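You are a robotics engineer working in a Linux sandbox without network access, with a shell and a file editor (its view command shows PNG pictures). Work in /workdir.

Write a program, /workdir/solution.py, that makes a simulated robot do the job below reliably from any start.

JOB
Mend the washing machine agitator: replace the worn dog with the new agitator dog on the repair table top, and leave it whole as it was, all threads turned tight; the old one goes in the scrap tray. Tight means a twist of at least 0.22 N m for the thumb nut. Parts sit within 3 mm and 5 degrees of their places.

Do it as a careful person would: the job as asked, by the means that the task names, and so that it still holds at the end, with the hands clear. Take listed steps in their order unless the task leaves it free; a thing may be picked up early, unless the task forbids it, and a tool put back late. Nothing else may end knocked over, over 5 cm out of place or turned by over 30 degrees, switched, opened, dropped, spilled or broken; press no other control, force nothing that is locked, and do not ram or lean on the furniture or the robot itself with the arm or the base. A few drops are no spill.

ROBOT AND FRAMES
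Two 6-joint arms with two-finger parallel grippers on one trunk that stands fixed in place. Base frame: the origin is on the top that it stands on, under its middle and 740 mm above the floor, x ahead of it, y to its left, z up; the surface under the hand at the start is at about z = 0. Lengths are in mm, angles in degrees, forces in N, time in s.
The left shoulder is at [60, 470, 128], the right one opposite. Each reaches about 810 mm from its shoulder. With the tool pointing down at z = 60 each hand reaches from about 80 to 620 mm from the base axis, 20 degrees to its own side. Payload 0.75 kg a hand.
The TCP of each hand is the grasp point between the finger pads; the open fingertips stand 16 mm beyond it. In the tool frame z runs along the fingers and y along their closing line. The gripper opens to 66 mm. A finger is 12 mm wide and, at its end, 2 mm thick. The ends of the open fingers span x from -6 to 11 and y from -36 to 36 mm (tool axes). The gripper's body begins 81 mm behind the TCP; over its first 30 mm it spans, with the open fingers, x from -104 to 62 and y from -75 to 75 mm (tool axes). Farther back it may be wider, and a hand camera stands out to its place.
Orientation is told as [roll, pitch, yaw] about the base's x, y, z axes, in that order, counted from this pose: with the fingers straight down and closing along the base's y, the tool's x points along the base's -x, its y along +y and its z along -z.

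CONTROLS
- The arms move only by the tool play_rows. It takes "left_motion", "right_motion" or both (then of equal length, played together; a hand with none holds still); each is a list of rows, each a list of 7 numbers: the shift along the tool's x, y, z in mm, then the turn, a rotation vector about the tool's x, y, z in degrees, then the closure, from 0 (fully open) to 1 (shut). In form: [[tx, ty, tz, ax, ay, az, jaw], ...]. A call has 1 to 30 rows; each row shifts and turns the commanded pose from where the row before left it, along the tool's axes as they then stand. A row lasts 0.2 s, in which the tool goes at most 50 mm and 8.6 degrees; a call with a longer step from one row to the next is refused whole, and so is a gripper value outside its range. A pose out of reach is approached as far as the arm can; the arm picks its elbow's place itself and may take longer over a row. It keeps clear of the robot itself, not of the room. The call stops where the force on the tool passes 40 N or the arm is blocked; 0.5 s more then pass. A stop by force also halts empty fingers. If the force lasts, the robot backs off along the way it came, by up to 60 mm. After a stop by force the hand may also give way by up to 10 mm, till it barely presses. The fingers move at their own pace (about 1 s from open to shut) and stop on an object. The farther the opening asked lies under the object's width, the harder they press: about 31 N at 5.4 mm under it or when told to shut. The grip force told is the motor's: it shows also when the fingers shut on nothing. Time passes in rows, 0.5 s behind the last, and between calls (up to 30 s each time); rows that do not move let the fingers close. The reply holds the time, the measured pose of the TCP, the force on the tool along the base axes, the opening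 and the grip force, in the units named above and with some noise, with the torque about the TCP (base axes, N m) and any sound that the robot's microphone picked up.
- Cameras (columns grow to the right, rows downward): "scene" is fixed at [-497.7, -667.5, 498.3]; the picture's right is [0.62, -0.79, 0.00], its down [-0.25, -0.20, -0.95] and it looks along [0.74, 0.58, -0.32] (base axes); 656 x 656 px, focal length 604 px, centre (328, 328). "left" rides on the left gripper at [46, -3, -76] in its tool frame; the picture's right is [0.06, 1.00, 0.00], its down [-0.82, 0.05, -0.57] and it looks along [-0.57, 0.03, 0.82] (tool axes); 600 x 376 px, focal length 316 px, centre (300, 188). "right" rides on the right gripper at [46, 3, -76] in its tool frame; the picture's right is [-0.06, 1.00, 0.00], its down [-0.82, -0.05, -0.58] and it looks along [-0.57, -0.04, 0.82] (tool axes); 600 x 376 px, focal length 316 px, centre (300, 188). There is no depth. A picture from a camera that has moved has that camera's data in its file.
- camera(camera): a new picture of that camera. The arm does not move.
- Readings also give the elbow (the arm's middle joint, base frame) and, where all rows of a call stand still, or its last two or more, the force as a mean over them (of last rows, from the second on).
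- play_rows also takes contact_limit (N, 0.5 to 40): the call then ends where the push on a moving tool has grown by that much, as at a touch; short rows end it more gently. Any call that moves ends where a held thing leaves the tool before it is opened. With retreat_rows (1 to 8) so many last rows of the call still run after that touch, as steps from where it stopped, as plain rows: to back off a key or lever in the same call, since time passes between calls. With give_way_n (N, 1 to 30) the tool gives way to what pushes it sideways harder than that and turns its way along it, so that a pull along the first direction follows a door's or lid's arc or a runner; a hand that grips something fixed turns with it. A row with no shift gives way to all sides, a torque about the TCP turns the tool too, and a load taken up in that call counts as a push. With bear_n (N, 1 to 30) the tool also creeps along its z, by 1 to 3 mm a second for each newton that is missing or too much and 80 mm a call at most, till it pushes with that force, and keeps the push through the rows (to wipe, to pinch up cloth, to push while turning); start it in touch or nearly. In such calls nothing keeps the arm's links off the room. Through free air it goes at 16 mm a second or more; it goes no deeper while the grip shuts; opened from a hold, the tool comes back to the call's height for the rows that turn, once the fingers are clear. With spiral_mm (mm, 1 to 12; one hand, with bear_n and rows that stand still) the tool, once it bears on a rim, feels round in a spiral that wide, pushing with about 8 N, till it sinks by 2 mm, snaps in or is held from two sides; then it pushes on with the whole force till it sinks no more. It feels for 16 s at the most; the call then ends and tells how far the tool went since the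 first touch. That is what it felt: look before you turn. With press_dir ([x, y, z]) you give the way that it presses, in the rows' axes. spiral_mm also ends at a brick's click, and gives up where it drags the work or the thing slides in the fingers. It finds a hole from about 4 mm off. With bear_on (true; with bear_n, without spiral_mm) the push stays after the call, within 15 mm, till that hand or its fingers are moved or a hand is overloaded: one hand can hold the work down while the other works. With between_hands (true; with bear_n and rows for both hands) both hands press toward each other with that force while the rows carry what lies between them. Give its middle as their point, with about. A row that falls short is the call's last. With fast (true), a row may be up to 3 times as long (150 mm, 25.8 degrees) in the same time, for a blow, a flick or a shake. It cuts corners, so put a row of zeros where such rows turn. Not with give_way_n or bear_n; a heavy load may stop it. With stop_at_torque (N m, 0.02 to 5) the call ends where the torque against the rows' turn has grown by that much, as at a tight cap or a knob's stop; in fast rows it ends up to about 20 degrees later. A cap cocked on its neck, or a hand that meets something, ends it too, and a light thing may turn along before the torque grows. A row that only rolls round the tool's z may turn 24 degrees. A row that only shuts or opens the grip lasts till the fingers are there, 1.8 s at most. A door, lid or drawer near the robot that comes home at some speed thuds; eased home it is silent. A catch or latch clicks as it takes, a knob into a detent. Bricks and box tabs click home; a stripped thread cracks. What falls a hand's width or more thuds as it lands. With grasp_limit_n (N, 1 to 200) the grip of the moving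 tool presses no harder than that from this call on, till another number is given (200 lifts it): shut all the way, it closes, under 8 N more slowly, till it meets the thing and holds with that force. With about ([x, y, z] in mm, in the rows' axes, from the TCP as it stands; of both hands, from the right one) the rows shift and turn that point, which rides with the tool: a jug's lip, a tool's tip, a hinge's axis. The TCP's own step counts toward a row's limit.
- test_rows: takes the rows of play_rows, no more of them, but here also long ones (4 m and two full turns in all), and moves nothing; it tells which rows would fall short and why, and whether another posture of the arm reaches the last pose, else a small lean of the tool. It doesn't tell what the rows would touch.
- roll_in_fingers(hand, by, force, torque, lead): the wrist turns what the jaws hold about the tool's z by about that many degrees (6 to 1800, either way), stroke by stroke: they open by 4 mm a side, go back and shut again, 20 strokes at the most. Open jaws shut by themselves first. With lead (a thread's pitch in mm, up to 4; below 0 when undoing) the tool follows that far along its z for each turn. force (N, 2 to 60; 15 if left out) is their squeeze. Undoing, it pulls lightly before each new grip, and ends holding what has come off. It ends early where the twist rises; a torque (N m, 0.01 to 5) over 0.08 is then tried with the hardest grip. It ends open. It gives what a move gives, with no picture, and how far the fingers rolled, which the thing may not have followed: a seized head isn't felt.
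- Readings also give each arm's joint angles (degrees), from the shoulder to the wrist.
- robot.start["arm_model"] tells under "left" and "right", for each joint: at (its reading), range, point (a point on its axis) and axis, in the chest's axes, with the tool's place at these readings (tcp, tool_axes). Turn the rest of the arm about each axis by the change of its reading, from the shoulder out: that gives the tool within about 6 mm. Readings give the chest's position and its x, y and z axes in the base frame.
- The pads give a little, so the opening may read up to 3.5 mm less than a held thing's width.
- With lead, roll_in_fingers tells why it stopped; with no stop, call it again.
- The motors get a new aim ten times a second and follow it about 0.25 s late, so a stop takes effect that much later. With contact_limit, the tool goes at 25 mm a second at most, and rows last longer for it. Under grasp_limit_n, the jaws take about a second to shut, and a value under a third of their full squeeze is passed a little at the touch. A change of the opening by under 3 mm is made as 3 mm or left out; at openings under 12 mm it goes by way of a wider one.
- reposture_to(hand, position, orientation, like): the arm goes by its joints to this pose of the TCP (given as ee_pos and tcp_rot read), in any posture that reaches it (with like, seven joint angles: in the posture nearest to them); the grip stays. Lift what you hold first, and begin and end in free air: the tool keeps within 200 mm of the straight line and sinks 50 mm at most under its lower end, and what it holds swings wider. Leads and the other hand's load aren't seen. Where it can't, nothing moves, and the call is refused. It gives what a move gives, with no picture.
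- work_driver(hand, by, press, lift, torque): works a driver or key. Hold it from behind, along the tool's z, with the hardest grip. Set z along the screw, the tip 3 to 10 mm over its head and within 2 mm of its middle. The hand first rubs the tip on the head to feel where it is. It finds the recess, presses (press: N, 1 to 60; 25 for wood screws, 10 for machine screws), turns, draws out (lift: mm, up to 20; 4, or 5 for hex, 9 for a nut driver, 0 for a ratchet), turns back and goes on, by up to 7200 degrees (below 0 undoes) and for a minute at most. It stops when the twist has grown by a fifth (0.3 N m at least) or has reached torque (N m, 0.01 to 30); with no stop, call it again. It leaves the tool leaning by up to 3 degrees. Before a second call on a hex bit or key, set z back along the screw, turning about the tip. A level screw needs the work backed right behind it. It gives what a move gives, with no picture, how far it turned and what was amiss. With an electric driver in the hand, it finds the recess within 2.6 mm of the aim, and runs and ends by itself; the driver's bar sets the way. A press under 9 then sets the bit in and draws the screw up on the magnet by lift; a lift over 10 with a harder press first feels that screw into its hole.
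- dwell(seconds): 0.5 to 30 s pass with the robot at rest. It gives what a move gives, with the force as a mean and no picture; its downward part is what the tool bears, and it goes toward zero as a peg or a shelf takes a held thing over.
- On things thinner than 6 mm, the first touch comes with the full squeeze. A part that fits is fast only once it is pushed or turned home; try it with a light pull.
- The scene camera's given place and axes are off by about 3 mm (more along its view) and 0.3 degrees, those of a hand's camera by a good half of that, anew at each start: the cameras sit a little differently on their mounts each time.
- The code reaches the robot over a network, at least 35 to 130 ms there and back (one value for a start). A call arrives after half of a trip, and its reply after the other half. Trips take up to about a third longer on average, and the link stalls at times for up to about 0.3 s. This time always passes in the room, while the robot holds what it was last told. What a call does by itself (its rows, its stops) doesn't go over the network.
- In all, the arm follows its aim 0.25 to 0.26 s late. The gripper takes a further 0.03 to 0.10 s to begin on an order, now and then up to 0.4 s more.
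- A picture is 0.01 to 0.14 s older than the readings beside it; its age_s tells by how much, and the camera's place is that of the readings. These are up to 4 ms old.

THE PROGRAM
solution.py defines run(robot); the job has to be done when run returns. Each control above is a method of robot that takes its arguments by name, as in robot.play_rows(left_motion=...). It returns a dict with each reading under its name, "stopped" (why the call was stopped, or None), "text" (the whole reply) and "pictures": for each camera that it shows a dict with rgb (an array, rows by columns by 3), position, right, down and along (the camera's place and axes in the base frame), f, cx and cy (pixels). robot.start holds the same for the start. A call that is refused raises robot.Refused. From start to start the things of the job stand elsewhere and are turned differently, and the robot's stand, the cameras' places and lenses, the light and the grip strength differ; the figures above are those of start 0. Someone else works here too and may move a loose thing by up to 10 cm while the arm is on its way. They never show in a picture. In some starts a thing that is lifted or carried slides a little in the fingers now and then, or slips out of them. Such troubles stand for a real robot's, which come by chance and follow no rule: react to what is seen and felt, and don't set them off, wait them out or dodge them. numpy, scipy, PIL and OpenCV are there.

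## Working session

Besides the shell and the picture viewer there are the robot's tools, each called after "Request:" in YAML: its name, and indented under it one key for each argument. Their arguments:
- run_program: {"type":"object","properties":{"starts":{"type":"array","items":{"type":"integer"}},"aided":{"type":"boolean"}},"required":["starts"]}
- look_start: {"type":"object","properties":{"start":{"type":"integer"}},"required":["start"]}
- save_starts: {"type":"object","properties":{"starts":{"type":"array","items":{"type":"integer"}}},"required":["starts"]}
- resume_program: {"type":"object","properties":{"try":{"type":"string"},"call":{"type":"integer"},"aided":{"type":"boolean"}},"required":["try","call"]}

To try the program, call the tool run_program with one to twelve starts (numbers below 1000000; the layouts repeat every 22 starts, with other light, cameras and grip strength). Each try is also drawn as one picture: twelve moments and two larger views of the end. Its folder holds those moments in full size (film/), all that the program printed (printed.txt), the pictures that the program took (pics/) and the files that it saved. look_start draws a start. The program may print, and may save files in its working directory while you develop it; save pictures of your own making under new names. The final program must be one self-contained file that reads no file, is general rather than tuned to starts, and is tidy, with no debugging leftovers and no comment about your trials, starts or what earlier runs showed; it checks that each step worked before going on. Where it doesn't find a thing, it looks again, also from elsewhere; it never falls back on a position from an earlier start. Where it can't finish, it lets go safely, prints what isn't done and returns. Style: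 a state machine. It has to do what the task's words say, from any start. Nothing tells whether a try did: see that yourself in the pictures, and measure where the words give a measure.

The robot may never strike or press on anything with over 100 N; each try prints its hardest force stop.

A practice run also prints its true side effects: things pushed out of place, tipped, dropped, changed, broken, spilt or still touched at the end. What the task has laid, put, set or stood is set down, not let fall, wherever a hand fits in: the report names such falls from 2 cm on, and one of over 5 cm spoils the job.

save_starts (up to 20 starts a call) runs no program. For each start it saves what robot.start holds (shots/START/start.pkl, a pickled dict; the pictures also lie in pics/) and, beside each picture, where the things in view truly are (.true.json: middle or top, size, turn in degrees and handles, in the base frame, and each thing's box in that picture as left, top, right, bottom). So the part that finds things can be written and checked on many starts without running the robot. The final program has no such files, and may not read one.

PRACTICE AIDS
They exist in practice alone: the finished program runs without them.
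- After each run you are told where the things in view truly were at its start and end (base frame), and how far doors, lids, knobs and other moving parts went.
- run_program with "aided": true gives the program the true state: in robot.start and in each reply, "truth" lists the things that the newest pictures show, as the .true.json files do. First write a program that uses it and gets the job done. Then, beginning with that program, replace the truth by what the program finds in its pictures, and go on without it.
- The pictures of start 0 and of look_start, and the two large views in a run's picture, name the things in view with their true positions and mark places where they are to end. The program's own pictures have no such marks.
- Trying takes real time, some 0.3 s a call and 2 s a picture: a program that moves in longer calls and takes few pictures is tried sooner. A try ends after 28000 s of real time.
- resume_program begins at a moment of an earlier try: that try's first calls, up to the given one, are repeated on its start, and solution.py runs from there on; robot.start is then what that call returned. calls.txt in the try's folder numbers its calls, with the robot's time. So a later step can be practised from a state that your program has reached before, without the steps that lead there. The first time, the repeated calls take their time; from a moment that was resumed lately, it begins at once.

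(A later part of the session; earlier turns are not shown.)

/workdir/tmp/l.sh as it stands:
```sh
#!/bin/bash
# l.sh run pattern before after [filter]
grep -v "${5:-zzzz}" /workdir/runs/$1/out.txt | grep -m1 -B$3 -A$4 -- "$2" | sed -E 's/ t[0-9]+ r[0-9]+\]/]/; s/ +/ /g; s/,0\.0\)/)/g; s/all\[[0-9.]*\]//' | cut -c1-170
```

```bash
cd /workdir; tmp/l.sh 045_start116 'not on its seat' 7 40 'fly\|settle' | cut -c1-140; tmp/l.sh 045_start103 'stops the open' 8 8; for f in runs/045*/out.txt runs/037*/out.txt; do echo "$(basename $(dirname $f)) $(grep 'gauge  new dog' $f | tail -1 | grep -oE '\-> \S+|T\([^)]*\)' | tr '\n' ' ') $(grep tighten_nut $f | grep -oE 'tq \S+' | tr '\n' ' ') $(grep 'gauge  nut' $f | tail -1 | grep -oE '\-> \S+|T\([^)]*\)'| tr '\n' ' ') $(grep -o 'heard: .*' $f | cut -c8- | tr '\n' ' ')"; done
```

```text
[660] turn_nut left 271.7 1.2 -> True j6 40 tq -0.43 F 0.1 (227.7,106.7,199.9|-103.4,0.8) seat 177.9
[662] turn_nut left 20.0 4.0 -> False j6 58 tq 0.57 F 9.5 (229.2,106.5,199.3|-121.0,0.1) seat 177.9
[662] tighten_nut left -> True j6 58 tq 0.57 F 9.5
[662] release left
[664] grip 48.0 -> 48.1 (229.3,107.1,199.3|-120.1,0.3)
[666] sight agitator (226.9,105.5,1.2|-178.7) 14.0 1.0 -> True (228.1,102.8,0.5|-178.7) T(228,103,0|-89,0) #108 e0.80 c0.56 
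[666] gauge nut -> None seat 176.0 T(228,103,176|-34,0) #108 e0.39 c1.00 
[666] !! While trying to screw the nut tight: the nut is not on its seat.
[666] recover 
[667] grip 60.1 -> 60.0 (229.2,106.6,241.3|-120.2,0.2)
[669] grip 66.0 -> 66.1 (228.2,107.3,250.1|-120.1,0.5)
[670] grip 43.9 -> 43.8 (260.3,-468.6,360.4|-0.0,0.3)
[671] grip 66.0 -> 65.8 (260.3,-468.6,360.4|-0.0,0.3)
[671] mounted nut
[673] sight agitator (228.1,102.8,0.5|-178.7) 20.0 -> True (229.1,102.7,-0.6|-178.7) T(228,103,0|-89,0) #109 e0.71 c0.50 
[673] gauge nut -> -1.0 seat 176.0 T(228,103,176|-34,0) #109 e0.60 c1.00 
[673] STATE NUT_ON cpu 83 mem 389
[673] screw_on 
[673] approach nut 
[674] grip 48.0 -> 48.1 (215.3,188.5,357.2|-79.0,15.1)
[676] sight agitator (229.1,102.7,-0.6|-178.7) 14.0 1.0 -> True (228.3,102.6,0.4|-178.7) T(228,103,0|-89,0) #110 e0.81 c0.59 
[682] lower (228.3,102.6,196.4|-63.7) 7.0 -> 1.0 at (228.3,101.8,197.3|-63.6,0.1) F 2.0
[683] sight agitator (228.3,102.6,0.4|-178.7) 14.0 0.0 -> True (227.9,103.1,1.0|-178.7) T(228,103,0|-89,0) #111 e0.73 c0.49 all[0.73, 0.73]
[689] grip 0.0 -> 32.8 (228.3,102.1,197.6|-63.4,0.1)
[691] >> stopped in row 2 (left hand): the torque grew by the amount asked; the commanded pose is now the measured one
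[691] turn_nut left 111.6 1.2 -> True j6 3 tq -0.46 F 0.3 (228.5,101.6,197.5|-66.0,0.3) seat 176.0
[693] turn_nut left 20.0 4.0 -> False j6 20 tq 0.67 F 7.2 (227.6,101.5,196.9|-83.3,0.5) seat 176.0
[693] tighten_nut left -> True j6 20 tq 0.67 F 7.2
[693] release left
[695] grip 48.0 -> 48.1 (227.1,101.6,196.8|-82.5,0.5)
[697] sight agitator (227.9,103.1,1.0|-178.7) 14.0 1.0 -> True (227.9,102.8,0.7|-178.7) T(228,103,0|-88,0) #112 e0.79 c0.61 
[697] gauge nut -> None seat 176.0 T(228,103,176|-35,0) #112 e0.39 c1.00 
[697] !! While trying to screw the nut tight: the nut is not on its seat.
[697] recover 
[698] grip 60.1 -> 60.0 (228.4,102.2,240.6|-82.1)
[700] grip 66.0 -> 66.1 (227.6,103.1,249.7|-82.1,0.5)
[701] grip 66.0 -> 65.8 (260.6,-468.6,360.3|-0.0,0.3)
[701] mounted nut
[703] sight agitator (227.9,102.8,0.7|-178.7) 20.0 -> True (228.8,103.6,-0.6|-178.7) T(228,103,0|-88,0) #113 e0.69 c0.49 
[703] gauge nut -> -0.5 seat 176.0 T(228,103,176|-35,0) #113 e0.57 c1.00 
[703] STATE NUT_ON cpu 84 mem 389
[703] screw_on 
[703] approach nut 
[704] grip 48.0 -> 48.1 (217.6,188.3,355.9|-78.9,14.7)
[706] sight agitator (228.8,103.6,-0.6|-178.7) 14.0 1.0 -> True (228.1,102.7,0.4|-178.7) T(228,103,0|-88,0) #114 e0.81 c0.62 
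[713] lower (228.1,102.7,196.4|-63.7) 7.0 -> 0.4 at (228.0,102.4,196.8|-63.7,0.1) F 2.3
[714] sight agitator (228.1,102.7,0.4|-178.7) 14.0 0.0 -> True (227.5,103.0,0.8|-178.7) T(228,103,0|-88,0) #115 e0.74 c0.50 all[0.74, 0.74]
[717] grip 0.0 -> 32.8 (227.7,102.7,196.8|-63.7,0.1)
[711] fly right (234.8,-134.9,245.0|59.3) -> miss [-0.03 0.08 0.77] q [62. 4. 82. 1. 94. -1.]
[712] sight agitator (234.8,-134.9,-0.5|153.4) 14.0 1.0 -> True (234.6,-134.6,-0.5|153.4) T(236,-135,0|-117,0) #110 e0.88 c0.61 
[712] approach cup 
[713] grip 54.0 -> 54.0 (234.6,-135.2,245.8|60.2)
[714] fly right (416.4,-23.9,105.6|60.0) -> miss [ 2.65 1.32 -5.91] q [ 50. 54. 28. 1. 99. -12.]
[715] sight cup (416.4,-23.9,-0.4|120.0) 14.0 1.0 -> True (414.8,-23.7,1.3|120.0) T(416,-25,0|3,0) #111 e0.97 c0.79 
[717] settle (414.8,-23.7,100.3|60.0) 1.5 3.0 -> [ 0.12 1.12 0.33 -0.2 -0.56 0.4 ]
[722] lower (414.8,-23.7,72.3|60.0) 7.0 -> 5.5 at (414.4,-22.0,77.8|60.1,0.3) F 2.0
[722] !! While trying to press on the cup: the cup stops the open fingers.
[722] recover 
[723] grip 43.9 -> 43.8 (260.3,469.3,360.0|-0.1,0.2)
[724] grip 66.0 -> 65.8 (260.3,469.3,360.0|-0.1,0.2)
[725] grip 66.0 -> 65.9 (414.2,-22.6,75.4|60.1,0.4)
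[727] grip 66.0 -> 65.9 (413.9,-21.4,118.2|60.1,0.4)
[727] locate cup
[729] fly right (260.0,-470.0,360.0|-0.0) -> miss [ 2.99 4.33 -2.68] q [ 0. -24. 88. 2. 116. -3.]
[730] fly left (393.9,16.6,162.6|-60.0,15.0) -> miss [-3.13 -4.35 -2.9 ] q [-53. 33. 56. -4. 75. 7.]
045_start103 -> 0.0 T(210,-124,112|152,0)  tq 0.5  -> 1.75 T(236,-135,175|166,0)  pop snap 
045_start105 -> 0.0 T(177,277,112|179,0)  tq 0.46  -> 2.0 T(199,277,175|175,0)  pop snap 
045_start112 -> 0.0 T(148,-265,112|178,0)  tq 0.49  -> 2.25 T(174,-271,175|-50,0)  pop snap 
045_start113 -> 0.0 T(174,197,112|162,0)  tq 0.46  -> 1.0 T(199,198,175|-90,0)  pop snap 
045_start114 -> 0.0 T(183,-235,112|142,0)  tq 0.49  -> 1.25 T(204,-251,175|-122,0)  pop snap 
045_start115 -> 0.0 T(176,-230,112|-149,0)  tq 0.52  -> 1.25 T(198,-214,175|-145,0)  pop snap 
045_start116 -> 0.0 T(198,106,112|-177,0)  tq 0.57 tq 0.67 tq 0.65  -> 0.75 T(228,103,176|-35,0)  pop snap 
045_start117 -> 0.0 T(177,236,112|-148,0)  tq 0.48  -> 1.5 T(199,252,175|25,0)  pop snap 
045_start118 -> 0.0 T(148,238,112|164,0)  tq 0.48  -> 1.0 T(173,235,175|-66,0)  pop snap 
045_start119 -> 0.0 T(186,-166,112|177,0)  tq 0.68  -> 0.75 T(212,-166,176|-54,0)  pop snap 
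045_start120 -> 0.0 T(177,217,112|-148,0)  tq 0.47  -> 1.5 T(200,233,175|33,0)  pop snap 
045_start121 -> 0.0 T(177,216,112|128,0)  tq 0.47  -> 1.0 T(193,194,175|-144,0)  pop snap 
037_start100 -> 0.0 T(250,102,112|163,0)  tq 0.46  -> 2.25 T(276,98,175|-70,0)  pop snap 
037_start101 -> 0.0 T(146,-257,112|152,0)  tq 0.49  -> 0.75 T(165,-276,175|132,0)  pop snap 
037_start102 -> 0.0 T(188,191,112|143,0)  tq 0.5  -> 1.25 T(211,175,175|-125,0)  pop snap 
037_start103 -> 0.0 T(229,-90,112|152,0)   -> 0.0 T(254,-103,183|-180,0)  pop 
037_start104 -> 0.0 T(181,207,112|-159,0)  tq 0.51  -> 1.0 T(204,221,175|-8,0)  pop snap 
037_start105    pop snap 
037_start106 -> 0.0 T(228,-241,112|-147,0)  tq 0.49  -> 1.5 T(249,-232,175|31,0)  pop snap 
037_start107 -> 0.0 T(202,-129,112|179,0)  tq 0.48  -> 1.0 T(230,-131,175|-47,0)  pop snap 
037_start108 -> 0.0 T(162,257,112|162,0)  tq 0.5  -> 1.25 T(184,250,175|-80,0)  pop snap 
037_start109 -> 0.0 T(170,-154,112|-175,0)  tq 0.48  -> 2.0 T(191,-164,175|-43,0)  pop snap 
037_start110 -> 0.0 T(222,-149,112|166,0)  tq 0.48  -> 1.0 T(249,-154,175|-102,0)  pop snap 
037_start111 -> 0.0 T(178,227,112|179,0)  tq 0.67  -> 3.0 T(203,230,176|78,0)  pop snap 
```

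```bash
cd /workdir; wc -l src/*.py; cat tools/mk.sh; ls runs | tail -5; cat src/j_job.py
```

```text
  130 src/a_geometry.py
   43 src/b_kinematics.py
  143 src/c_shapes.py
  192 src/d_vision.py
  208 src/e_arm.py
   57 src/f_calibration.py
  422 src/g_room.py
  167 src/h_scout.py
  233 src/i_fitter.py
  225 src/j_job.py
 1820 total
#!/bin/bash
# usage: mk.sh [extra files]
cd /workdir; python3 - "$@" <<'PY'
import glob,sys
parts=[open(f).read().strip('\n') for f in sorted(glob.glob('src/[a-z]_*.py'))+sys.argv[1:]]
open('solution.py','w').write('\n\n\n'.join(parts)+'\n')
PY
python3 -m py_compile solution.py && wc -l solution.py
045_start117
045_start118
045_start119
045_start120
045_start121
# ---------------------------------------------------------------- the job

class State(enum.Enum):
    CALIBRATE = 'find the agitator'
    SURVEY = 'find the other things on the table'
    CUP_OFF = 'take off the cup'
    SLIDE_OUT = 'slide the agitator to where a hand can work on it'
    NUT_OFF = 'unscrew the nut'
    RETAINER_OFF = 'take off the retainer'
    SLEEVE_OFF = 'take off the sleeve'
    DOG_OUT = 'put the worn dog in the scrap tray'
    DOG_IN = 'set in the new dog'
    SLEEVE_ON = 'put on the sleeve'
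    RETAINER_ON = 'put on the retainer'
    NUT_ON = 'screw the nut tight'
    CUP_ON = 'press on the cup'
    SLIDE_BACK = 'slide the agitator back'
    DONE = 'take the hands clear'


class Job(Fitter):
    """The state machine. After a mishap the things are found again, and the same state is entered afresh."""

    def __init__(self, robot):
        super().__init__(robot)
        self.state, self.views, self.doubtful = State.CALIBRATE, [], []
        self.worker = self.home = self.workplace = None
        room = self.room
        self.machine = {  # state: what it does, and the next state
            State.CALIBRATE: (self.calibrate, State.SURVEY),
            State.SURVEY: (self.survey, State.CUP_OFF),
            State.CUP_OFF: (lambda: self.take_off(room.cup), State.SLIDE_OUT),
            State.SLIDE_OUT: (self.slide_out, State.NUT_OFF),
            State.NUT_OFF: (self.unscrew, State.RETAINER_OFF),
            State.RETAINER_OFF: (lambda: self.take_off(room.retainer), State.SLEEVE_OFF),
            State.SLEEVE_OFF: (lambda: self.take_off(room.sleeve), State.DOG_OUT),
            State.DOG_OUT: (self.scrap_dog, State.DOG_IN),
            State.DOG_IN: (lambda: self.put_on(room.new_dog), State.SLEEVE_ON),
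            State.SLEEVE_ON: (lambda: self.put_on(room.sleeve), State.RETAINER_ON),
            State.RETAINER_ON: (lambda: self.put_on(room.retainer), State.NUT_ON),
            State.NUT_ON: (self.screw_on, State.CUP_ON),
            State.CUP_ON: (self.press_on, State.SLIDE_BACK),
            State.SLIDE_BACK: (lambda: self.slide(room.cup, self.home), State.DONE)}

    def run(self):
        mishaps = collections.Counter()
        while self.state is not State.DONE and mishaps[self.state] < 6:
            action, following = self.machine[self.state]
            try:
                if self.doubtful:
                    self.recover()
                action()
                self.state = following
            except (Failure, self.arms[0].robot.Refused) as trouble:
                print(f'While trying to {self.state.value}: {trouble}.')
                mishaps[self.state] += 1
                missed = trouble.thing if isinstance(trouble, Lost) else self.agitator
                for thing in (*(arm.load for arm in self.arms), missed):
                    if self.worker and thing and thing not in self.doubtful:
                        self.doubtful.append(thing)
        self.withdraw()
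        undone = [state.value for state in list(State)[list(State).index(self.state):-1]]
        print('Not done: ' + '; '.join(undone) + '.' if undone else 'The agitator is mended.')

    def withdraw(self):
        for step, arm in itertools.product((self.free, self.rest), self.arms):
            with contextlib.suppress(Failure, arm.robot.Refused):
                step(arm)

    def recover(self):
        """Frees the hands, and finds again each thing whose place is in doubt."""
        for arm in self.arms:
            self.free(arm)
        while self.doubtful:
            thing = self.doubtful[-1]
            near = isinstance(thing, Part) and apart(self.room.place_of(thing), self.agitator.pose) < 45
            if not (near and self.mounted(thing)):
                self.locate(thing)
                if thing is not self.room.worn_dog:
                    self.stand_up(thing)
            self.doubtful.pop()

    def calibrate(self):
        views = [view for arm in self.arms for view in self.sweep(arm)]
        self.guess(self.agitator, CUP.at(self.room.cup.seat), views)
        self.calibration.stands.append(self.agitator.pose)
        self.learn(views)
        for view in views:
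            view.place()
        self.room.note_table(views)
        self.guess(self.room.leaflet, LEAFLET, views)
        for arm in self.arms[::-1]:
            views += self.circle_agitator(arm, 4, 320)
        for view in views:
            view.place()
        self.views, self.home = views, self.agitator.pose

    def survey(self):
        room = self.room
        for thing in (room.leaflet, room.tray, room.new_dog):
            self.views += self.locate(thing, self.views)
        room.note_clutter(self.views)
        self.worker, self.workplace = room.workplace(self.arms)
        self.views.clear()

    def take_off(self, part):
        """A part that has fallen on the way is also brought to its berth, or as near as a hand can."""
        def plan():
            return self.room.plan(self.arms, part, *self.room.parking(part, part.berth, 400))

        def astray():
            with contextlib.suppress(Blocked):
                return apart(plan().goal, part.pose) > 60

        if part in self.agitator.parts or self.room.in_lane(part, part.pose) or astray():
            self.put_aside(self.take(part, plan))

    def slide_out(self):
        """The hand that is to work there is calibrated once more, in the postures of that work."""
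        arm, nut, home = self.worker, self.room.nut, self.calibration.stands[0]
        self.slide(nut, self.workplace)
        self.calibration.stands.append(upright(*self.agitator.pose[:2, 3]))
        arm.grip(WIDEST)
        self.circle_agitator(arm, 2, 260)
        for roll in (-140, -50, 50, 140):
            self.travel(arm, shift(z=90) @ self.agitator.pose @ nut.seat @ inv(self.nut_hold(arm, roll).hold))
            self.learn([arm.look()])
        self.home = shift(*offset(self.calibration.stands[0], home)[:2]) @ self.home

    def unscrew(self):
        """Near the thread's end, a light pull after each stroke tells whether the nut has come off."""
        arm, nut = self.worker, self.room.nut
        if nut not in self.agitator.parts:
            self.take_off(nut)
            return
        self.approach(nut, lambda: self.nut_hold(arm, 150))
        for stroke in range(14):
            self.turn_nut(arm, -150 - arm.joints[5], 0 if stroke else 4)
            if (nut.seat[2, 3] > NUT_LOOSE - 0.3 or stroke > 7) and self.lift(arm):
                self.put_aside(arm)
                return
            self.regrip_nut(arm, 150)
        raise Failure('the nut does not come off')

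    def face_pocket(self):
        """Turns the model of the carrier till its first pocket is the one that holds no new dog. The round parts are
        to come back as they stood."""
        arm, room, agitator = self.worker, self.room, self.agitator
        self.travel(arm, agitator.pose @ shift(z=NUT_DOWN + 60) @ inv(self.nut_hold(arm, 0).hold) @ shift(15))
        arm.grip(WIDEST)
        view = self.inspect(arm, agitator)
        yellow = [view.colour(NEW_DOG, pose[None], pose)[0] for pose in agitator.pose @ POCKETS]
        agitator.pose = agitator.pose @ turn(2, 90 * np.argmin(yellow))
        if min(yellow) > 0 or not self.sight(view, agitator, agitator.pose, 6, turned=False):
            raise Lost(agitator, 'does not show which dog is to be changed')
        for part in (room.sleeve, room.retainer, room.cup):
            part.seat = upright(0, 0, part.seat[2, 3], -yaw_of(agitator.pose))

    def scrap_dog(self):
        room, dog = self.room, self.room.worn_dog
        if dog in self.agitator.parts:
            self.face_pocket()
        while room.support(dog) is not room.tray:
            arm = self.fetch(dog, room.scrap, room.tray)
            above = shift(z=[55, 25, 0]) @ room.hover(room.plan([arm], dog, *room.scrap(), room.tray).goal, arm.hold)
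            self.travel(arm, above[np.argmax(arm.leeway(arm.solve(above)) > 0)])
            self.inspect(arm, room.tray)
            self.set_down(arm, room.plan([arm], dog, *room.scrap(), room.tray).goal)

    def bring(self, part):
        """Measures the agitator while the hand is empty, then fetches the part."""
        arm = self.worker
        tool = self.agitator.pose @ part.seat @ inv(self.room.seating(arm, part).hold)
        self.travel(arm, shift(z=245 - tool[2, 3]) @ tool)
        self.inspect(arm, self.agitator)
        return self.fetch(part, lambda: ((self.agitator.pose @ part.seat)[None], 0), self.agitator)

    def check_seat(self, arm, part, within):
        height = self.gauge(self.inspect(arm, self.agitator), part)
        if height is None or height > within:
            raise Lost(part, 'is not on its seat')

    def put_on(self, part):
        if part not in self.agitator.parts:
            if isinstance(part, Dog):
                self.face_pocket()
            arm = self.bring(part)
            self.insert(arm, part, 2.7)
            self.release(arm)
            self.check_seat(arm, part, 3)

    def screw_on(self):
        """When the nut is down the twist rises; the hand then bears on it, so that the base stays, and turns on."""
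        arm, nut = self.worker, self.room.nut
        if nut in self.agitator.parts:
            self.approach(nut, lambda: self.nut_hold(arm, 0))
        else:
            nut.seat = shift(z=NUT_LOOSE)
            nut.seat = shift(z=NUT_LOOSE + self.insert(self.bring(nut), nut, 9))
        for _ in range(16):
            stopped = self.turn_nut(arm, 112 - arm.joints[5], 1.2, step=12, stop_at_torque=0.15)
            if stopped and nut.seat[2, 3] < NUT_DOWN + 2 and self.tighten_nut(arm):
                nut.seat = shift(z=NUT_DOWN)
                self.release(arm)
                self.check_seat(arm, nut, 5)
                return
            self.regrip_nut(arm, -160)
        raise Failure('the nut does not get tight')

    def press_on(self):
        cup = self.room.cup
        for arm in self.arms:
            arm.heard.clear()
        if cup in self.agitator.parts:
            arm = self.approach(cup, lambda: self.room.seating(self.worker, cup))
        else:
            arm = self.bring(cup)
            self.insert(arm, cup, 9)
        self.press_cup(arm)
        self.release(arm)
        self.check_seat(arm, cup, 3 if 'snap' in arm.heard else 0.8)


def run(robot):
    Job(robot).run()
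```

```bash
cd /workdir; cat src/i_fitter.py
```

```text
# ---------------------------------------------------------------- handling the parts

PITCH = 1.25  # of the stud's thread
NUT_DOWN, NUT_LOOSE = 176., 183.  # the height of the nut when it is tight, and when it lies on the thread's end
FIRM_TWIST = 0.46  # N m, as read: the 0.22 asked for, the wrist's friction and a margin
PROBES = 1.3 * np.array([(0, 0), (1, 0), (-1, 0), (0, 1), (0, -1), (1, 1), (-1, -1), (1, -1), (-1, 1), (2, 0), (-2, 0)])


class Fitter(Scout):
    """Takes parts up, carries them, and sets them down or in."""

    def holder(self, part):
        return self.agitator if part in self.agitator.parts else part

    def approach(self, part, plan):
        """Takes hold of the part as the plan says. The plan is made anew till a look from above bears it out."""
        for _ in range(4):
            move, place = plan(), self.room.place_of(part)
            move.arm.grip(part.opening)
            self.travel(move.arm, self.room.hover(place, move.hold))
            self.inspect(move.arm, self.holder(part))
            if abs(offset(self.room.place_of(part), place)).max() < 8:
                break
        arm, grasp = move.arm, self.room.place_of(part) @ inv(move.hold)
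        arm.go(shift(z=28) @ grasp)
        arm.settle(shift(z=28) @ grasp, 1.5, 3)
        if arm.lower(grasp, 7) > 5:
            raise Lost(self.holder(part), 'stops the open fingers')
        self.inspect(arm, self.holder(part), turned=False)
        self.clasp(arm, part, move.hold)
        return arm

    def clasp(self, arm, part, hold):
        place = self.room.place_of(part)
        if abs(offset(place @ inv(hold), arm.pose)).max() > 12:
            raise Lost(self.holder(part), 'has moved')
        arm.settle(place @ inv(hold), 0.7)
        arm.grip(0)
        if abs(arm.gap - part.width) > 3.5:
            raise Lost(part, 'was missed by the fingers')
        arm.load, arm.hold = part, shift(*(inv(arm.pose) @ place - hold)[:3, 3] * [1, 0, 1]) @ hold

    def lift(self, arm):
        """Draws the gripped part up, slowly at first; tells whether it came loose."""
        part = arm.load
        goal = self.room.hover(arm.pose @ arm.hold, arm.hold)
        if part is self.room.cup:  # it may be loose already, and the least dip would snap it home again
            arm.send((shift(z=6) @ arm.command)[None])
        if not arm.pull(LIGHT_PULL if part is self.room.nut else 25):
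            return False
        if part in self.agitator.parts:
            self.agitator.parts.remove(part)
        part.pose = None
        arm.go(shift(z=8) @ arm.pose, 3, touching=True)
        arm.go(goal, 12)
        self.behold(arm)
        return True

    def take(self, part, plan):
        arm = self.approach(part, plan)
        if not self.lift(arm):
            raise Lost(part, 'is stuck')
        return arm

    def release(self, arm):
        """Opens the fingers without a jerk and takes them straight up."""
        part, goal = arm.load, self.room.hover(arm.pose @ arm.hold, arm.hold)
        arm.relax()
        arm.grip(part.opening)
        arm.go(goal, 12)

    def set_down(self, arm, place):
        """A place that turns out to be blocked is not chosen again."""
        part = arm.load
        try:
            self.travel(arm, self.room.hover(place, arm.hold))
            self.behold(arm)
            goal = place @ inv(arm.hold)
            arm.go(shift(z=18) @ goal)
            if arm.lower(shift(z=-15) @ goal, 3) > 27:
                raise Blocked(f'the {part.name} meets something above the table')
        except Blocked:
            self.room.clutter = np.vstack([self.room.clutter, place[:3, 3]])
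            raise
        part.pose = settled(arm.pose @ arm.hold)
        self.release(arm)
        self.inspect(arm, part)

    def put_aside(self, arm):
        """Sets the load down on a free spot near its berth, or else near the hand; upright, if the hold allows."""
        part, hanging = arm.load, DOWN @ arm.hold
        spots, costs = self.room.parking(part, arm.pose if part.berth is None else part.berth)
        try:
            move = self.room.plan([arm], part, spots, costs)
        except Blocked:
            spots = shift(z=4 - carry(hanging, part.hull)[:, 2].min()) @ spots @ hanging
            move = self.room.plan([arm], part, spots, costs)
        self.set_down(arm, move.goal)

    def stand_up(self, part):
        """A part that has fallen over is taken with the hand leaning one way, and set down leaning the other."""
        for _ in range(5):
            if not lies(part.pose):
                return
            plan = functools.partial(self.room.plan, self.arms, part, *self.room.righting(self.arms, part))
            self.set_down(self.take(part, plan), plan().goal)
            self.locate(part)
        raise Failure(f'the {part.name} does not stand up')

    def fetch(self, part, goals, within):
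        """Gets the part into a hand that can bring it to one of the goals, passing it by the table if need be."""
        def plan():
            return self.room.plan(self.arms, part, *goals(), within)

        for _ in range(4):
            if not any(arm.load for arm in self.arms):
                self.take(part, plan)
            move = plan()
            if apart(move.goal, within.pose) < 40:
                return move.arm
            self.set_down(move.arm, move.goal)
        raise Failure(f'the {part.name} cannot be brought to the {within.name}')

    def insert(self, arm, part, high):
        """Lowers the part onto the agitator till it rests at most high above its seat; where it meets a rim, it is
        tried again a little to the side. Only a dog is small enough to leave the agitator in view."""
        def aim(x=0., y=0.):
            if not self.behold(arm):
                raise Lost(part, 'lies askew in the fingers')
            return self.agitator.pose @ part.seat @ inv(arm.hold) @ shift(x, y)

        gate = shift(z=part.gate - part.seat[2, 3])
        self.travel(arm, self.room.hover(self.agitator.pose @ part.seat, arm.hold))
        arm.go(gate @ aim(), 12)
        for probe in PROBES:
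            if isinstance(part, Dog):
                self.inspect(arm, self.agitator)
            goal = aim(*probe)
            arm.settle(gate @ goal, 0.5, 6)
            height = arm.lower(shift(z=-8) @ goal, 2.5 if part.radius < 40 else 3.5) - 8
            if height < -4:
                raise Lost(self.agitator, f'is not under the {part.name}')
            if height < high:
                self.agitator.parts.append(part)
                return height
            arm.rise((gate @ goal - arm.pose)[2, 3], 6)
        raise Lost(self.agitator, f'does not take the {part.name}')

    def press_cup(self, arm):
        """Pushes the gripped cup down, ever harder, till it snaps home."""
        start = arm.pose
        for depth in range(3, 31, 3):
            arm.follow(arm.solve(shift(z=-depth) @ start)[None], touching=True)
            if 'snap' in arm.heard or arm.lift > 27:
                return

    def slide(self, part, goal):
        """Slides the whole agitator along the table by the part. The hand trails, so it aims beyond the goal."""
        for _ in range(5):
            if apart(self.agitator.pose, goal) < 5:
                return
            for arm in self.arms:
                arm.heard.clear()
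            arm = self.approach(part, lambda: self.room.hauling(self.arms, part, goal))
            end = shift(*offset(goal, self.agitator.pose)[:2]) @ arm.pose
            start, aim = arm.pose, shift(z=-1.5) @ end
            try:
                for _ in range(4):
                    arm.go(aim, 8, touching=True)
                    if apart(arm.pose, end) < 1:
                        break
                    aim = shift(*offset(end, arm.pose)[:2] * 0.8) @ aim
            finally:
                self.agitator.pose = shift(*offset(arm.pose, start)[:2]) @ self.agitator.pose
            if 'pop' in arm.heard:
                arm.relax()
                self.press_cup(arm)
            self.release(arm)
            self.inspect(arm, self.agitator)
        raise Failure('the agitator does not slide into place')

    def nut_hold(self, arm, roll):
        """The move by which the arm holds the nut on the stud with its wrist at that roll."""
        nut = self.room.nut
        holds = nut.holds(np.arange(0, 360, 5))
        rolls = arm.solve(self.agitator.pose @ nut.seat @ inv(holds))[:, 5]
        return cheapest(abs(rolls - roll)[None], arm, holds, [None])

    def regrip_nut(self, arm, roll):
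        """Lets the nut go, rolls the wrist, and takes the nut again where it is seen; tells its height."""
        nut = self.room.nut
        arm.relax()
        arm.grip(nut.opening)
        arm.spin(roll - arm.joints[5])
        height = self.gauge(self.inspect(arm, self.agitator), nut)
        if height is None:
            raise Lost(nut, 'is not seen on the stud')
        nut.seat = shift(z=height) @ nut.seat
        self.clasp(arm, nut, nut.holds([yaw_of(arm.pose) - yaw_of(self.agitator.pose)])[0])
        return nut.seat[2, 3]

    def turn_nut(self, arm, angle, press, **options):
        """Turns the gripped nut, bearing on it by press; tells whether a stop ended that."""
        nut, roll = self.room.nut, arm.joints[5]
        arm.go(shift(z=-press) @ arm.pose, touching=True)
        stopped = arm.spin(angle, angle * PITCH / 360, **options)
        nut.seat = shift(z=max(nut.seat[2, 3] - (arm.joints[5] - roll) * PITCH / 360, NUT_DOWN))
        return stopped

    def tighten_nut(self, arm):
        """Turns the nut on by small steps, bearing on it so that the base stays; tells whether the twist got firm."""
        self.turn_nut(arm, 20, 4, step=2.5)
        for _ in range(5):
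            if arm.torque < FIRM_TWIST:
                arm.spin(7, step=2.5)
        return arm.torque > FIRM_TWIST - 0.07

    def free(self, arm):
        """Leaves the hand open and clear of everything; a loose part in it is set down."""
        part = arm.load
        if part and arm.gap < part.width - 6:
            arm.load = None
            if part not in self.agitator.parts:
                part.pose = upright(*arm.pose[:2, 3], yaw=yaw_of(arm.pose @ arm.hold))
        elif part in self.agitator.parts:
            self.release(arm)
        if not arm.load and arm.gap < 60:
            arm.grip(arm.gap + 12)
        if self.room.headroom(arm):
            arm.rise(self.room.headroom(arm), 10)
        if arm.load:
            self.put_aside(arm)
        arm.grip(WIDEST)
```

```bash
cd /workdir; cp -r src tmp/src_045; cat src/a_geometry.py src/b_kinematics.py src/c_shapes.py
```

```text
"""Replace the worn dog of a washing machine agitator.

The arms calibrate themselves on the agitator, slide it to where a hand can work straight down on it, take it
apart, change the dog, put it together and slide it back. Lengths are in mm and angles in degrees.
"""
import collections
import contextlib
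import copy
import enum
import functools
import itertools
import re

import cv2
import numpy as np
from scipy.optimize import least_squares
from scipy.spatial import cKDTree
from scipy.spatial.transform import Rotation

inv, norm = np.linalg.inv, np.linalg.norm


class Failure(Exception):
    """The job cannot go on."""


class Blocked(Failure):
    """An arm cannot get where it is to go."""


class Lost(Failure):
    """A thing is not where it should be."""

    def __init__(self, thing, trouble):
        super().__init__(f'the {thing.name} {trouble}')
        self.thing = thing


# ---------------------------------------------------------------- poses (4 x 4 matrices, or stacks of them)

def shift(x=0., y=0., z=0.):
    place = np.stack(np.broadcast_arrays(x, y, z), -1)
    pose = np.zeros(place.shape[:-1] + (4, 4)) + np.eye(4)
    pose[..., :3, 3] = place
    return pose


def turn(axis, angle):
    angle, i, j = np.radians(angle), (axis + 1) % 3, (axis + 2) % 3
    pose = np.zeros(np.shape(angle) + (4, 4)) + np.eye(4)
    pose[..., i, i] = pose[..., j, j] = np.cos(angle)
    pose[..., j, i], pose[..., i, j] = np.sin(angle), -np.sin(angle)
    return pose


def twist(step):
    """The pose made of a shift and a rotation vector."""
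    step = np.array(step, float)
    pose = shift(step[..., 0], step[..., 1], step[..., 2])
    pose[..., :3, :3] = Rotation.from_rotvec(step[..., 3:], degrees=True).as_matrix()
    return pose


def untwist(pose):
    return np.concatenate([pose[..., :3, 3], Rotation.from_matrix(pose[..., :3, :3]).as_rotvec(degrees=True)], -1)


def nudge(pose, step):
    """The pose shifted along the base axes and turned about its own origin."""
    moved = twist(step) @ pose
    moved[..., :3, 3] = pose[:3, 3] + np.asarray(step)[..., :3]
    return moved


def offset(pose, origin):
    """The step that nudges origin onto pose."""
    return np.concatenate([(pose - origin)[..., :3, 3], untwist(pose @ inv(origin))[..., 3:]], -1)


def carry(pose, points):
    return np.asarray(points) @ np.swapaxes(pose[..., :3, :3], -1, -2) + pose[..., None, :3, 3]


def upright(x, y, z=0., yaw=0.):
    return shift(x, y, z) @ turn(2, yaw)


def yaw_of(pose):
    return np.degrees(np.arctan2(-pose[..., 0, 1], pose[..., 1, 1]))


def tilt_of(pose):
    return np.degrees(np.arccos(np.clip(pose[..., 2, 2], -1, 1)))


def lies(pose):
    """Whether a thing in that pose has fallen over."""
    return pose[..., 2, 2] < 0.7


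def settled(pose):
    """The pose of a thing at rest: unless it has fallen over, it stands straight."""
    return pose if lies(pose) else upright(*pose[:3, 3], yaw_of(pose))


def apart(pose, other):
    return norm(pose[..., :2, 3] - other[..., :2, 3], axis=-1)


def ramp(value, zero, one):
    return np.clip((value - zero) / (one - zero), 0, 1)


def lattice(*axes):
    """All combinations of the values on the axes, one to a row."""
    return np.stack(np.meshgrid(*axes, indexing='ij'), -1).reshape(-1, len(axes)).astype(float)


def span(reach, step):
    return np.arange(-int(reach / step), int(reach / step) + 1) * step


def spread(rows, count):
    """At most count of the rows, evenly picked."""
    return rows[np.linspace(0, len(rows) - 1, min(len(rows), count)).astype(int)]


def shifts(across, step, up=0., rise=1.):
    """A grid of steps without a turn."""
    return lattice(span(across, step), span(across, step), span(up, rise), [0], [0], [0])
# ---------------------------------------------------------------- arm kinematics, counted from the shoulder

UPPER_ARM, FOREARM, HAND = np.array([59.5, 0, 300]), 300., 199.7
DOWN = np.diag([-1., 1, -1, 1])


def links(joints):
    """The poses of elbow, wrist and tool."""
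    q = np.moveaxis(np.asarray(joints), -1, 0)
    elbow = turn(2, q[0]) @ turn(1, q[1]) @ shift(*UPPER_ARM) @ turn(1, q[2])
    wrist = elbow @ shift(z=FOREARM) @ turn(2, q[3]) @ turn(1, q[4])
    return elbow, wrist, wrist @ turn(2, q[5]) @ shift(z=HAND)


def posture(tool):
    """The joint angles, elbow up, for a pose of the tool; not a number where it is out of reach."""
    wrist = tool[..., :3, 3] - HAND * tool[..., :3, 2]
    upper, reach = norm(UPPER_ARM), norm(wrist, axis=-1)
    slope = np.arctan2(np.hypot(wrist[..., 0], wrist[..., 1]), wrist[..., 2])
    with np.errstate(invalid='ignore'):
        at_shoulder = np.arccos((upper ** 2 + reach ** 2 - FOREARM ** 2) / (2 * upper * reach))
        at_wrist = np.arccos((FOREARM ** 2 + reach ** 2 - upper ** 2) / (2 * FOREARM * reach))
    q1 = np.arctan2(wrist[..., 1], wrist[..., 0])
    q2 = slope - at_shoulder - np.arctan2(UPPER_ARM[0], UPPER_ARM[2])
    rest = turn(1, -np.degrees(slope + at_wrist)) @ turn(2, -np.degrees(q1)) @ tool
    q4 = np.arctan2(rest[..., 1, 2], rest[..., 0, 2])
    q5 = np.arccos(np.clip(rest[..., 2, 2], -1, 1))
    q6 = np.arctan2(rest[..., 2, 1], -rest[..., 2, 0])
    return np.degrees(np.stack([q1, q2, slope + at_wrist - q2, q4, q5, q6], -1))


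def weight(joints):
    """The torque (N m) of the arm's own weight on each joint."""
    elbow, wrist, tool = links(joints)
    at_elbow, at_wrist = elbow[..., :3, 3], wrist[..., :3, 3]
    hand = 0.7 * ((tool @ [-8, 0, -105, 1])[..., :3] - at_wrist) + 5.64 * wrist[..., :3, 2]
    forearm = hand + 1.32 * (at_wrist - at_elbow)
    loads = [(elbow, 1, forearm + 2.14 * at_elbow), (elbow, 1, forearm), (elbow, 2, hand), (wrist, 1, hand),
             (tool, 2, hand)]
    torques = [9.81e-3 * np.cross(lever, link[..., :3, axis])[..., 2] for link, axis, lever in loads]
    return np.stack([np.zeros_like(torques[0]), *torques], -1)


# ---------------------------------------------------------------- shapes of the parts

WOOD, PALE, SLATE, BLUE, RED, YELLOW, BROWN, STEEL = range(8)


class Shape:
    """What a camera sees of a thing: points on its edges (with their directions), points on its skin (with their
    colours), and the rings (inner and outer radius, bottom, top) and boxes that hide what lies behind them."""

    def __init__(self, edges=(), skin=(), rings=(), boxes=()):
        self.edges, self.skin = np.reshape(edges, (-1, 6)), np.reshape(skin, (-1, 4))
        self.rings, self.boxes = np.reshape(rings, (-1, 4)), list(boxes)

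    def __add__(self, other):
        return Shape(np.r_[self.edges, other.edges], np.r_[self.skin, other.skin], np.r_[self.rings, other.rings],
                     self.boxes + other.boxes)

    def at(self, pose):
        """The shape moved within its assembly; rings stay on the axis."""
        edges = np.c_[carry(pose, self.edges[:, :3]), self.edges[:, 3:] @ pose[:3, :3].T]
        return Shape(edges, np.c_[carry(pose, self.skin[:, :3]), self.skin[:, 3]],
                     self.rings + np.array([0, 0, 1, 1]) * pose[2, 3],
                     [(inward @ inv(pose), low, high) for inward, low, high in self.boxes])

    def hides(self, points, eye, skin=0.5):
        ray = eye - points + 1e-6
        hidden = np.zeros(len(points), bool)
        nearest = -(points[:, :2] * ray[:, :2]).sum(1) / (ray[:, :2] ** 2).sum(1)

        def radius(t):
            return norm(points[:, :2] + t[:, None] * ray[:, :2], axis=1)

        for inner, outer, bottom, top in self.rings:
            enter, leave = np.sort(np.clip(([[bottom + skin], [top - skin]] - points[:, 2]) / ray[:, 2], 0, 1), 0)
            hidden |= ((leave > enter) & (radius(np.clip(nearest, enter, leave)) < outer - skin)
                       & (np.maximum(radius(enter), radius(leave)) > inner + skin))
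        for inward, low, high in self.boxes:
            ends = (np.array([low + skin, high - skin])[:, None] - carry(inward, points)) / (ray @ inward[:3, :3].T)
            hidden |= ends.max(0).min(1).clip(None, 1) > ends.min(0).max(1).clip(0)
        return hidden

    def distance(self, points):
        """How far the points lie outside the rings and boxes."""
        radius, z = np.hypot(points[..., 0], points[..., 1]), points[..., 2]
        gaps = [np.stack([radius - outer, z - top, bottom - 10 - z]) for _, outer, bottom, top in self.rings]
        for inward, low, high in self.boxes:
            inside = carry(inward, points)
            gaps.append(np.moveaxis(np.maximum(low - inside, inside - high), -1, 0))
        return np.min([norm(gap.clip(0), axis=0) + gap.max(0).clip(None, 0) for gap in gaps], 0)

    def outline(self, eye):
        """The edges, with the lines along which the eye grazes the round sides."""
        edges, bearing = [self.edges], np.arctan2(eye[1], eye[0])
        for _, radius, bottom, top in self.rings:
            if top - bottom > 10 and norm(eye[:2]) > 1.2 * radius:
                for angle in bearing + np.array([-1, 1]) * np.arccos(radius / norm(eye[:2])):
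                    x, y = radius * np.cos(angle), radius * np.sin(angle)
                    edges.append(lines((x, y, bottom), (x, y, top), step=3).edges)
        return np.vstack(edges)


def circle(radius, z, step=2.5):
    angle = np.linspace(0, 2 * np.pi, int(np.clip(2 * np.pi * radius / step, 16, 160)), endpoint=False)
    cos, sin = np.cos(angle), np.sin(angle)
    return np.c_[radius * cos, radius * sin, z + 0 * cos, -sin, cos, 0 * cos]


def lines(*corners, step=1.5):
    edges = []
    for start, end in zip(np.array(corners[:-1], float), np.array(corners[1:], float)):
        length = norm(end - start)
        count = int(np.clip(round(length / step), 1, 20))
        edges += [[*(start + (end - start) * (i + 0.5) / count), *(end - start) / length] for i in range(count)]
    return Shape(edges)


def painted(tone, points):
    return Shape(skin=np.c_[points[:, :3], np.full(len(points), tone)])


def lathe(tone, rings, circles):
    """A round part: its solid rings, and the circles (radius, height) that show as edges."""
    skin = []
    for inner, outer, bottom, top in rings:
        rim = min(2., (outer - inner) / 2)
        skin += [circle(radius, top, 12) for radius in (inner + rim, outer - rim)]
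        skin += [circle(outer, z, 12) for z in np.arange(bottom + 3, top - 2, 12)]
    return Shape(np.vstack([circle(*c) for c in circles]), rings=rings) + painted(tone, np.vstack(skin))


def block(x, y, bottom, top):
    """A solid box between the bounds on x and y."""
    return Shape(boxes=[(np.eye(4), np.array([x[0], y[0], bottom]), np.array([x[1], y[1], top]))])


def frame(x, y, z):
    """The edges of a level rectangle."""
    return lines(*[(x[i], y[j], z) for i, j in ((0, 0), (1, 0), (1, 1), (0, 1), (0, 0))])


def dog(tone, tooth):
    """Its three teeth point along x."""
    teeth = [corner for y in (-9, -3, 3) for corner in ((5.7, y), (5.7 + tooth, y + 5))]
    skin = lattice(np.linspace(-6.9, 5.6, 5), np.linspace(-8.9, 8.9, 6), np.linspace(1, 21.9, 6))
    return sum([lines(*[(x, y, 22) for x, y in [(-7, -9), *teeth, (5.7, 9), (-7, 9), (-7, -9)]]),
                frame((-7, 5.7), (-9, 9), 0), block((5.7, 4.7 + tooth), (-9, 9), 7.5, 9.5),
                *[lines((x, y, 7.5), (x, y, 22), step=2.5) for x, y in teeth[1:]],
                *[lines((-7, y, 0), (-7, y, 22), step=2.5) for y in (-9, 9)]],
               block((-7, 5.7), (-9, 9), 0, 22) + painted(tone, skin))


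def fourfold(shape):
    return sum((shape.at(turn(2, angle)) for angle in (90, 180, 270)), shape)


CUP = lathe(BLUE, [(38, 42, 0, 51.5), (0, 38, 20, 41.4), (0, 15.2, 41.4, 70), (0, 12, 70, 73)],
            [(42, 51.4), (38, 51.8), (15.2, 69.9), (12.1, 73), (15.2, 41.4), (42, 0)])
NUT = lathe(RED, [(4.1, 16.5, 3, 18), (4.1, 8.8, 0, 3)],
            [(16.5, 17.7), (4.1, 17.8), (16.5, 3), (8.8, 3), (8.8, 0), (4.1, 0)])
RETAINER = lathe(SLATE, [(4.4, 45, 0, 5.2), (32.9, 37.1, 5.2, 12), (4.4, 20.1, 5.2, 20)],
                 [(45, 5.2), (32.9, 12.7), (37.1, 11.2), (20.1, 20), (4.35, 20)])
SLEEVE = lathe(PALE, [(15.8, 24, 81, 96), (15.8, 45, 70, 80.5), (41, 45, 0, 70)],
               [(24, 96), (15.8, 96), (43, 81.6), (45, 79.3), (45, 0)])
NEW_DOG, WORN_DOG = dog(YELLOW, 4.3), dog(BROWN, 1.3)
BASE = lathe(PALE, [(0, 110, 0, 6), (0, 47, 6, 55), (40, 48, 55, 60), (0, 40.4, 60, 107)],
             [(110, 6), (110, 0), (48, 60), (48, 55)])
STUD = Shape(rings=[(0, 5.5, 112, 156), (0, 4, 156, 189), (0, 3, 189, 210)])
DISC = lathe(SLATE, [(0, 38.4, 107, 112)], [(38.4, 112)])
POCKET = (lines((8, -9.9, 5.7), (-8, -9.9, 5.7), (-8, 9.9, 5.7), (8, 9.9, 5.7))
          + lines((8, -12.6, 5.7), (-10.7, -12.6, 5.7), (-10.7, 12.6, 5.7), (8, 12.6, 5.7))
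          + frame((8, 10.4), (-10, 10), 4))
POCKETS = upright(0, 0, 112, np.arange(4) * 90) @ shift(27.35)
CARRIER = sum((NEW_DOG.at(pocket) for pocket in POCKETS[1:]), DISC + STUD + fourfold(POCKET.at(POCKETS[0])))
TRAY = (frame((-64.7, 64.7), (-49.7, 49.7), 21) + frame((-62, 62), (-47, 47), 21.5) + block((-58, 58), (-43, 43), 0, 3)
        + painted(STEEL, lattice(span(48, 12), span(33, 11), [4]))
        + painted(WOOD, np.vstack([lattice(span(60, 20), [-75, 75], [0]), lattice([-90, 90], span(40, 20), [0])])))
BOARD = (frame((-210, 210), (0, 295), 0) + block((-210, 210), (0, 295), -60, 0)
         + painted(PALE, lattice(span(195, 39), np.linspace(12, 280, 8), [0])))
LEAFLET = (BOARD.at(shift(y=-96) @ turn(0, 64))
           + painted(WOOD, lattice(span(200, 40), [-112, -135], [0]))
           + painted(WOOD, lattice([-260, -230, 230, 260], [-90, -60, -30], [0])))
FIXTURES = [(Shape(rings=[(0, 48, 0, 75)]) + block((-22, 22), (-22, 22), 0, 900).at(shift(z=70) @ turn(1, -17)),
             shift()), *[(Shape(rings=[(0, 105, 0, 25), (0, 70, 0, 90)]), shift(60, y)) for y in (-470, 470)]]
```

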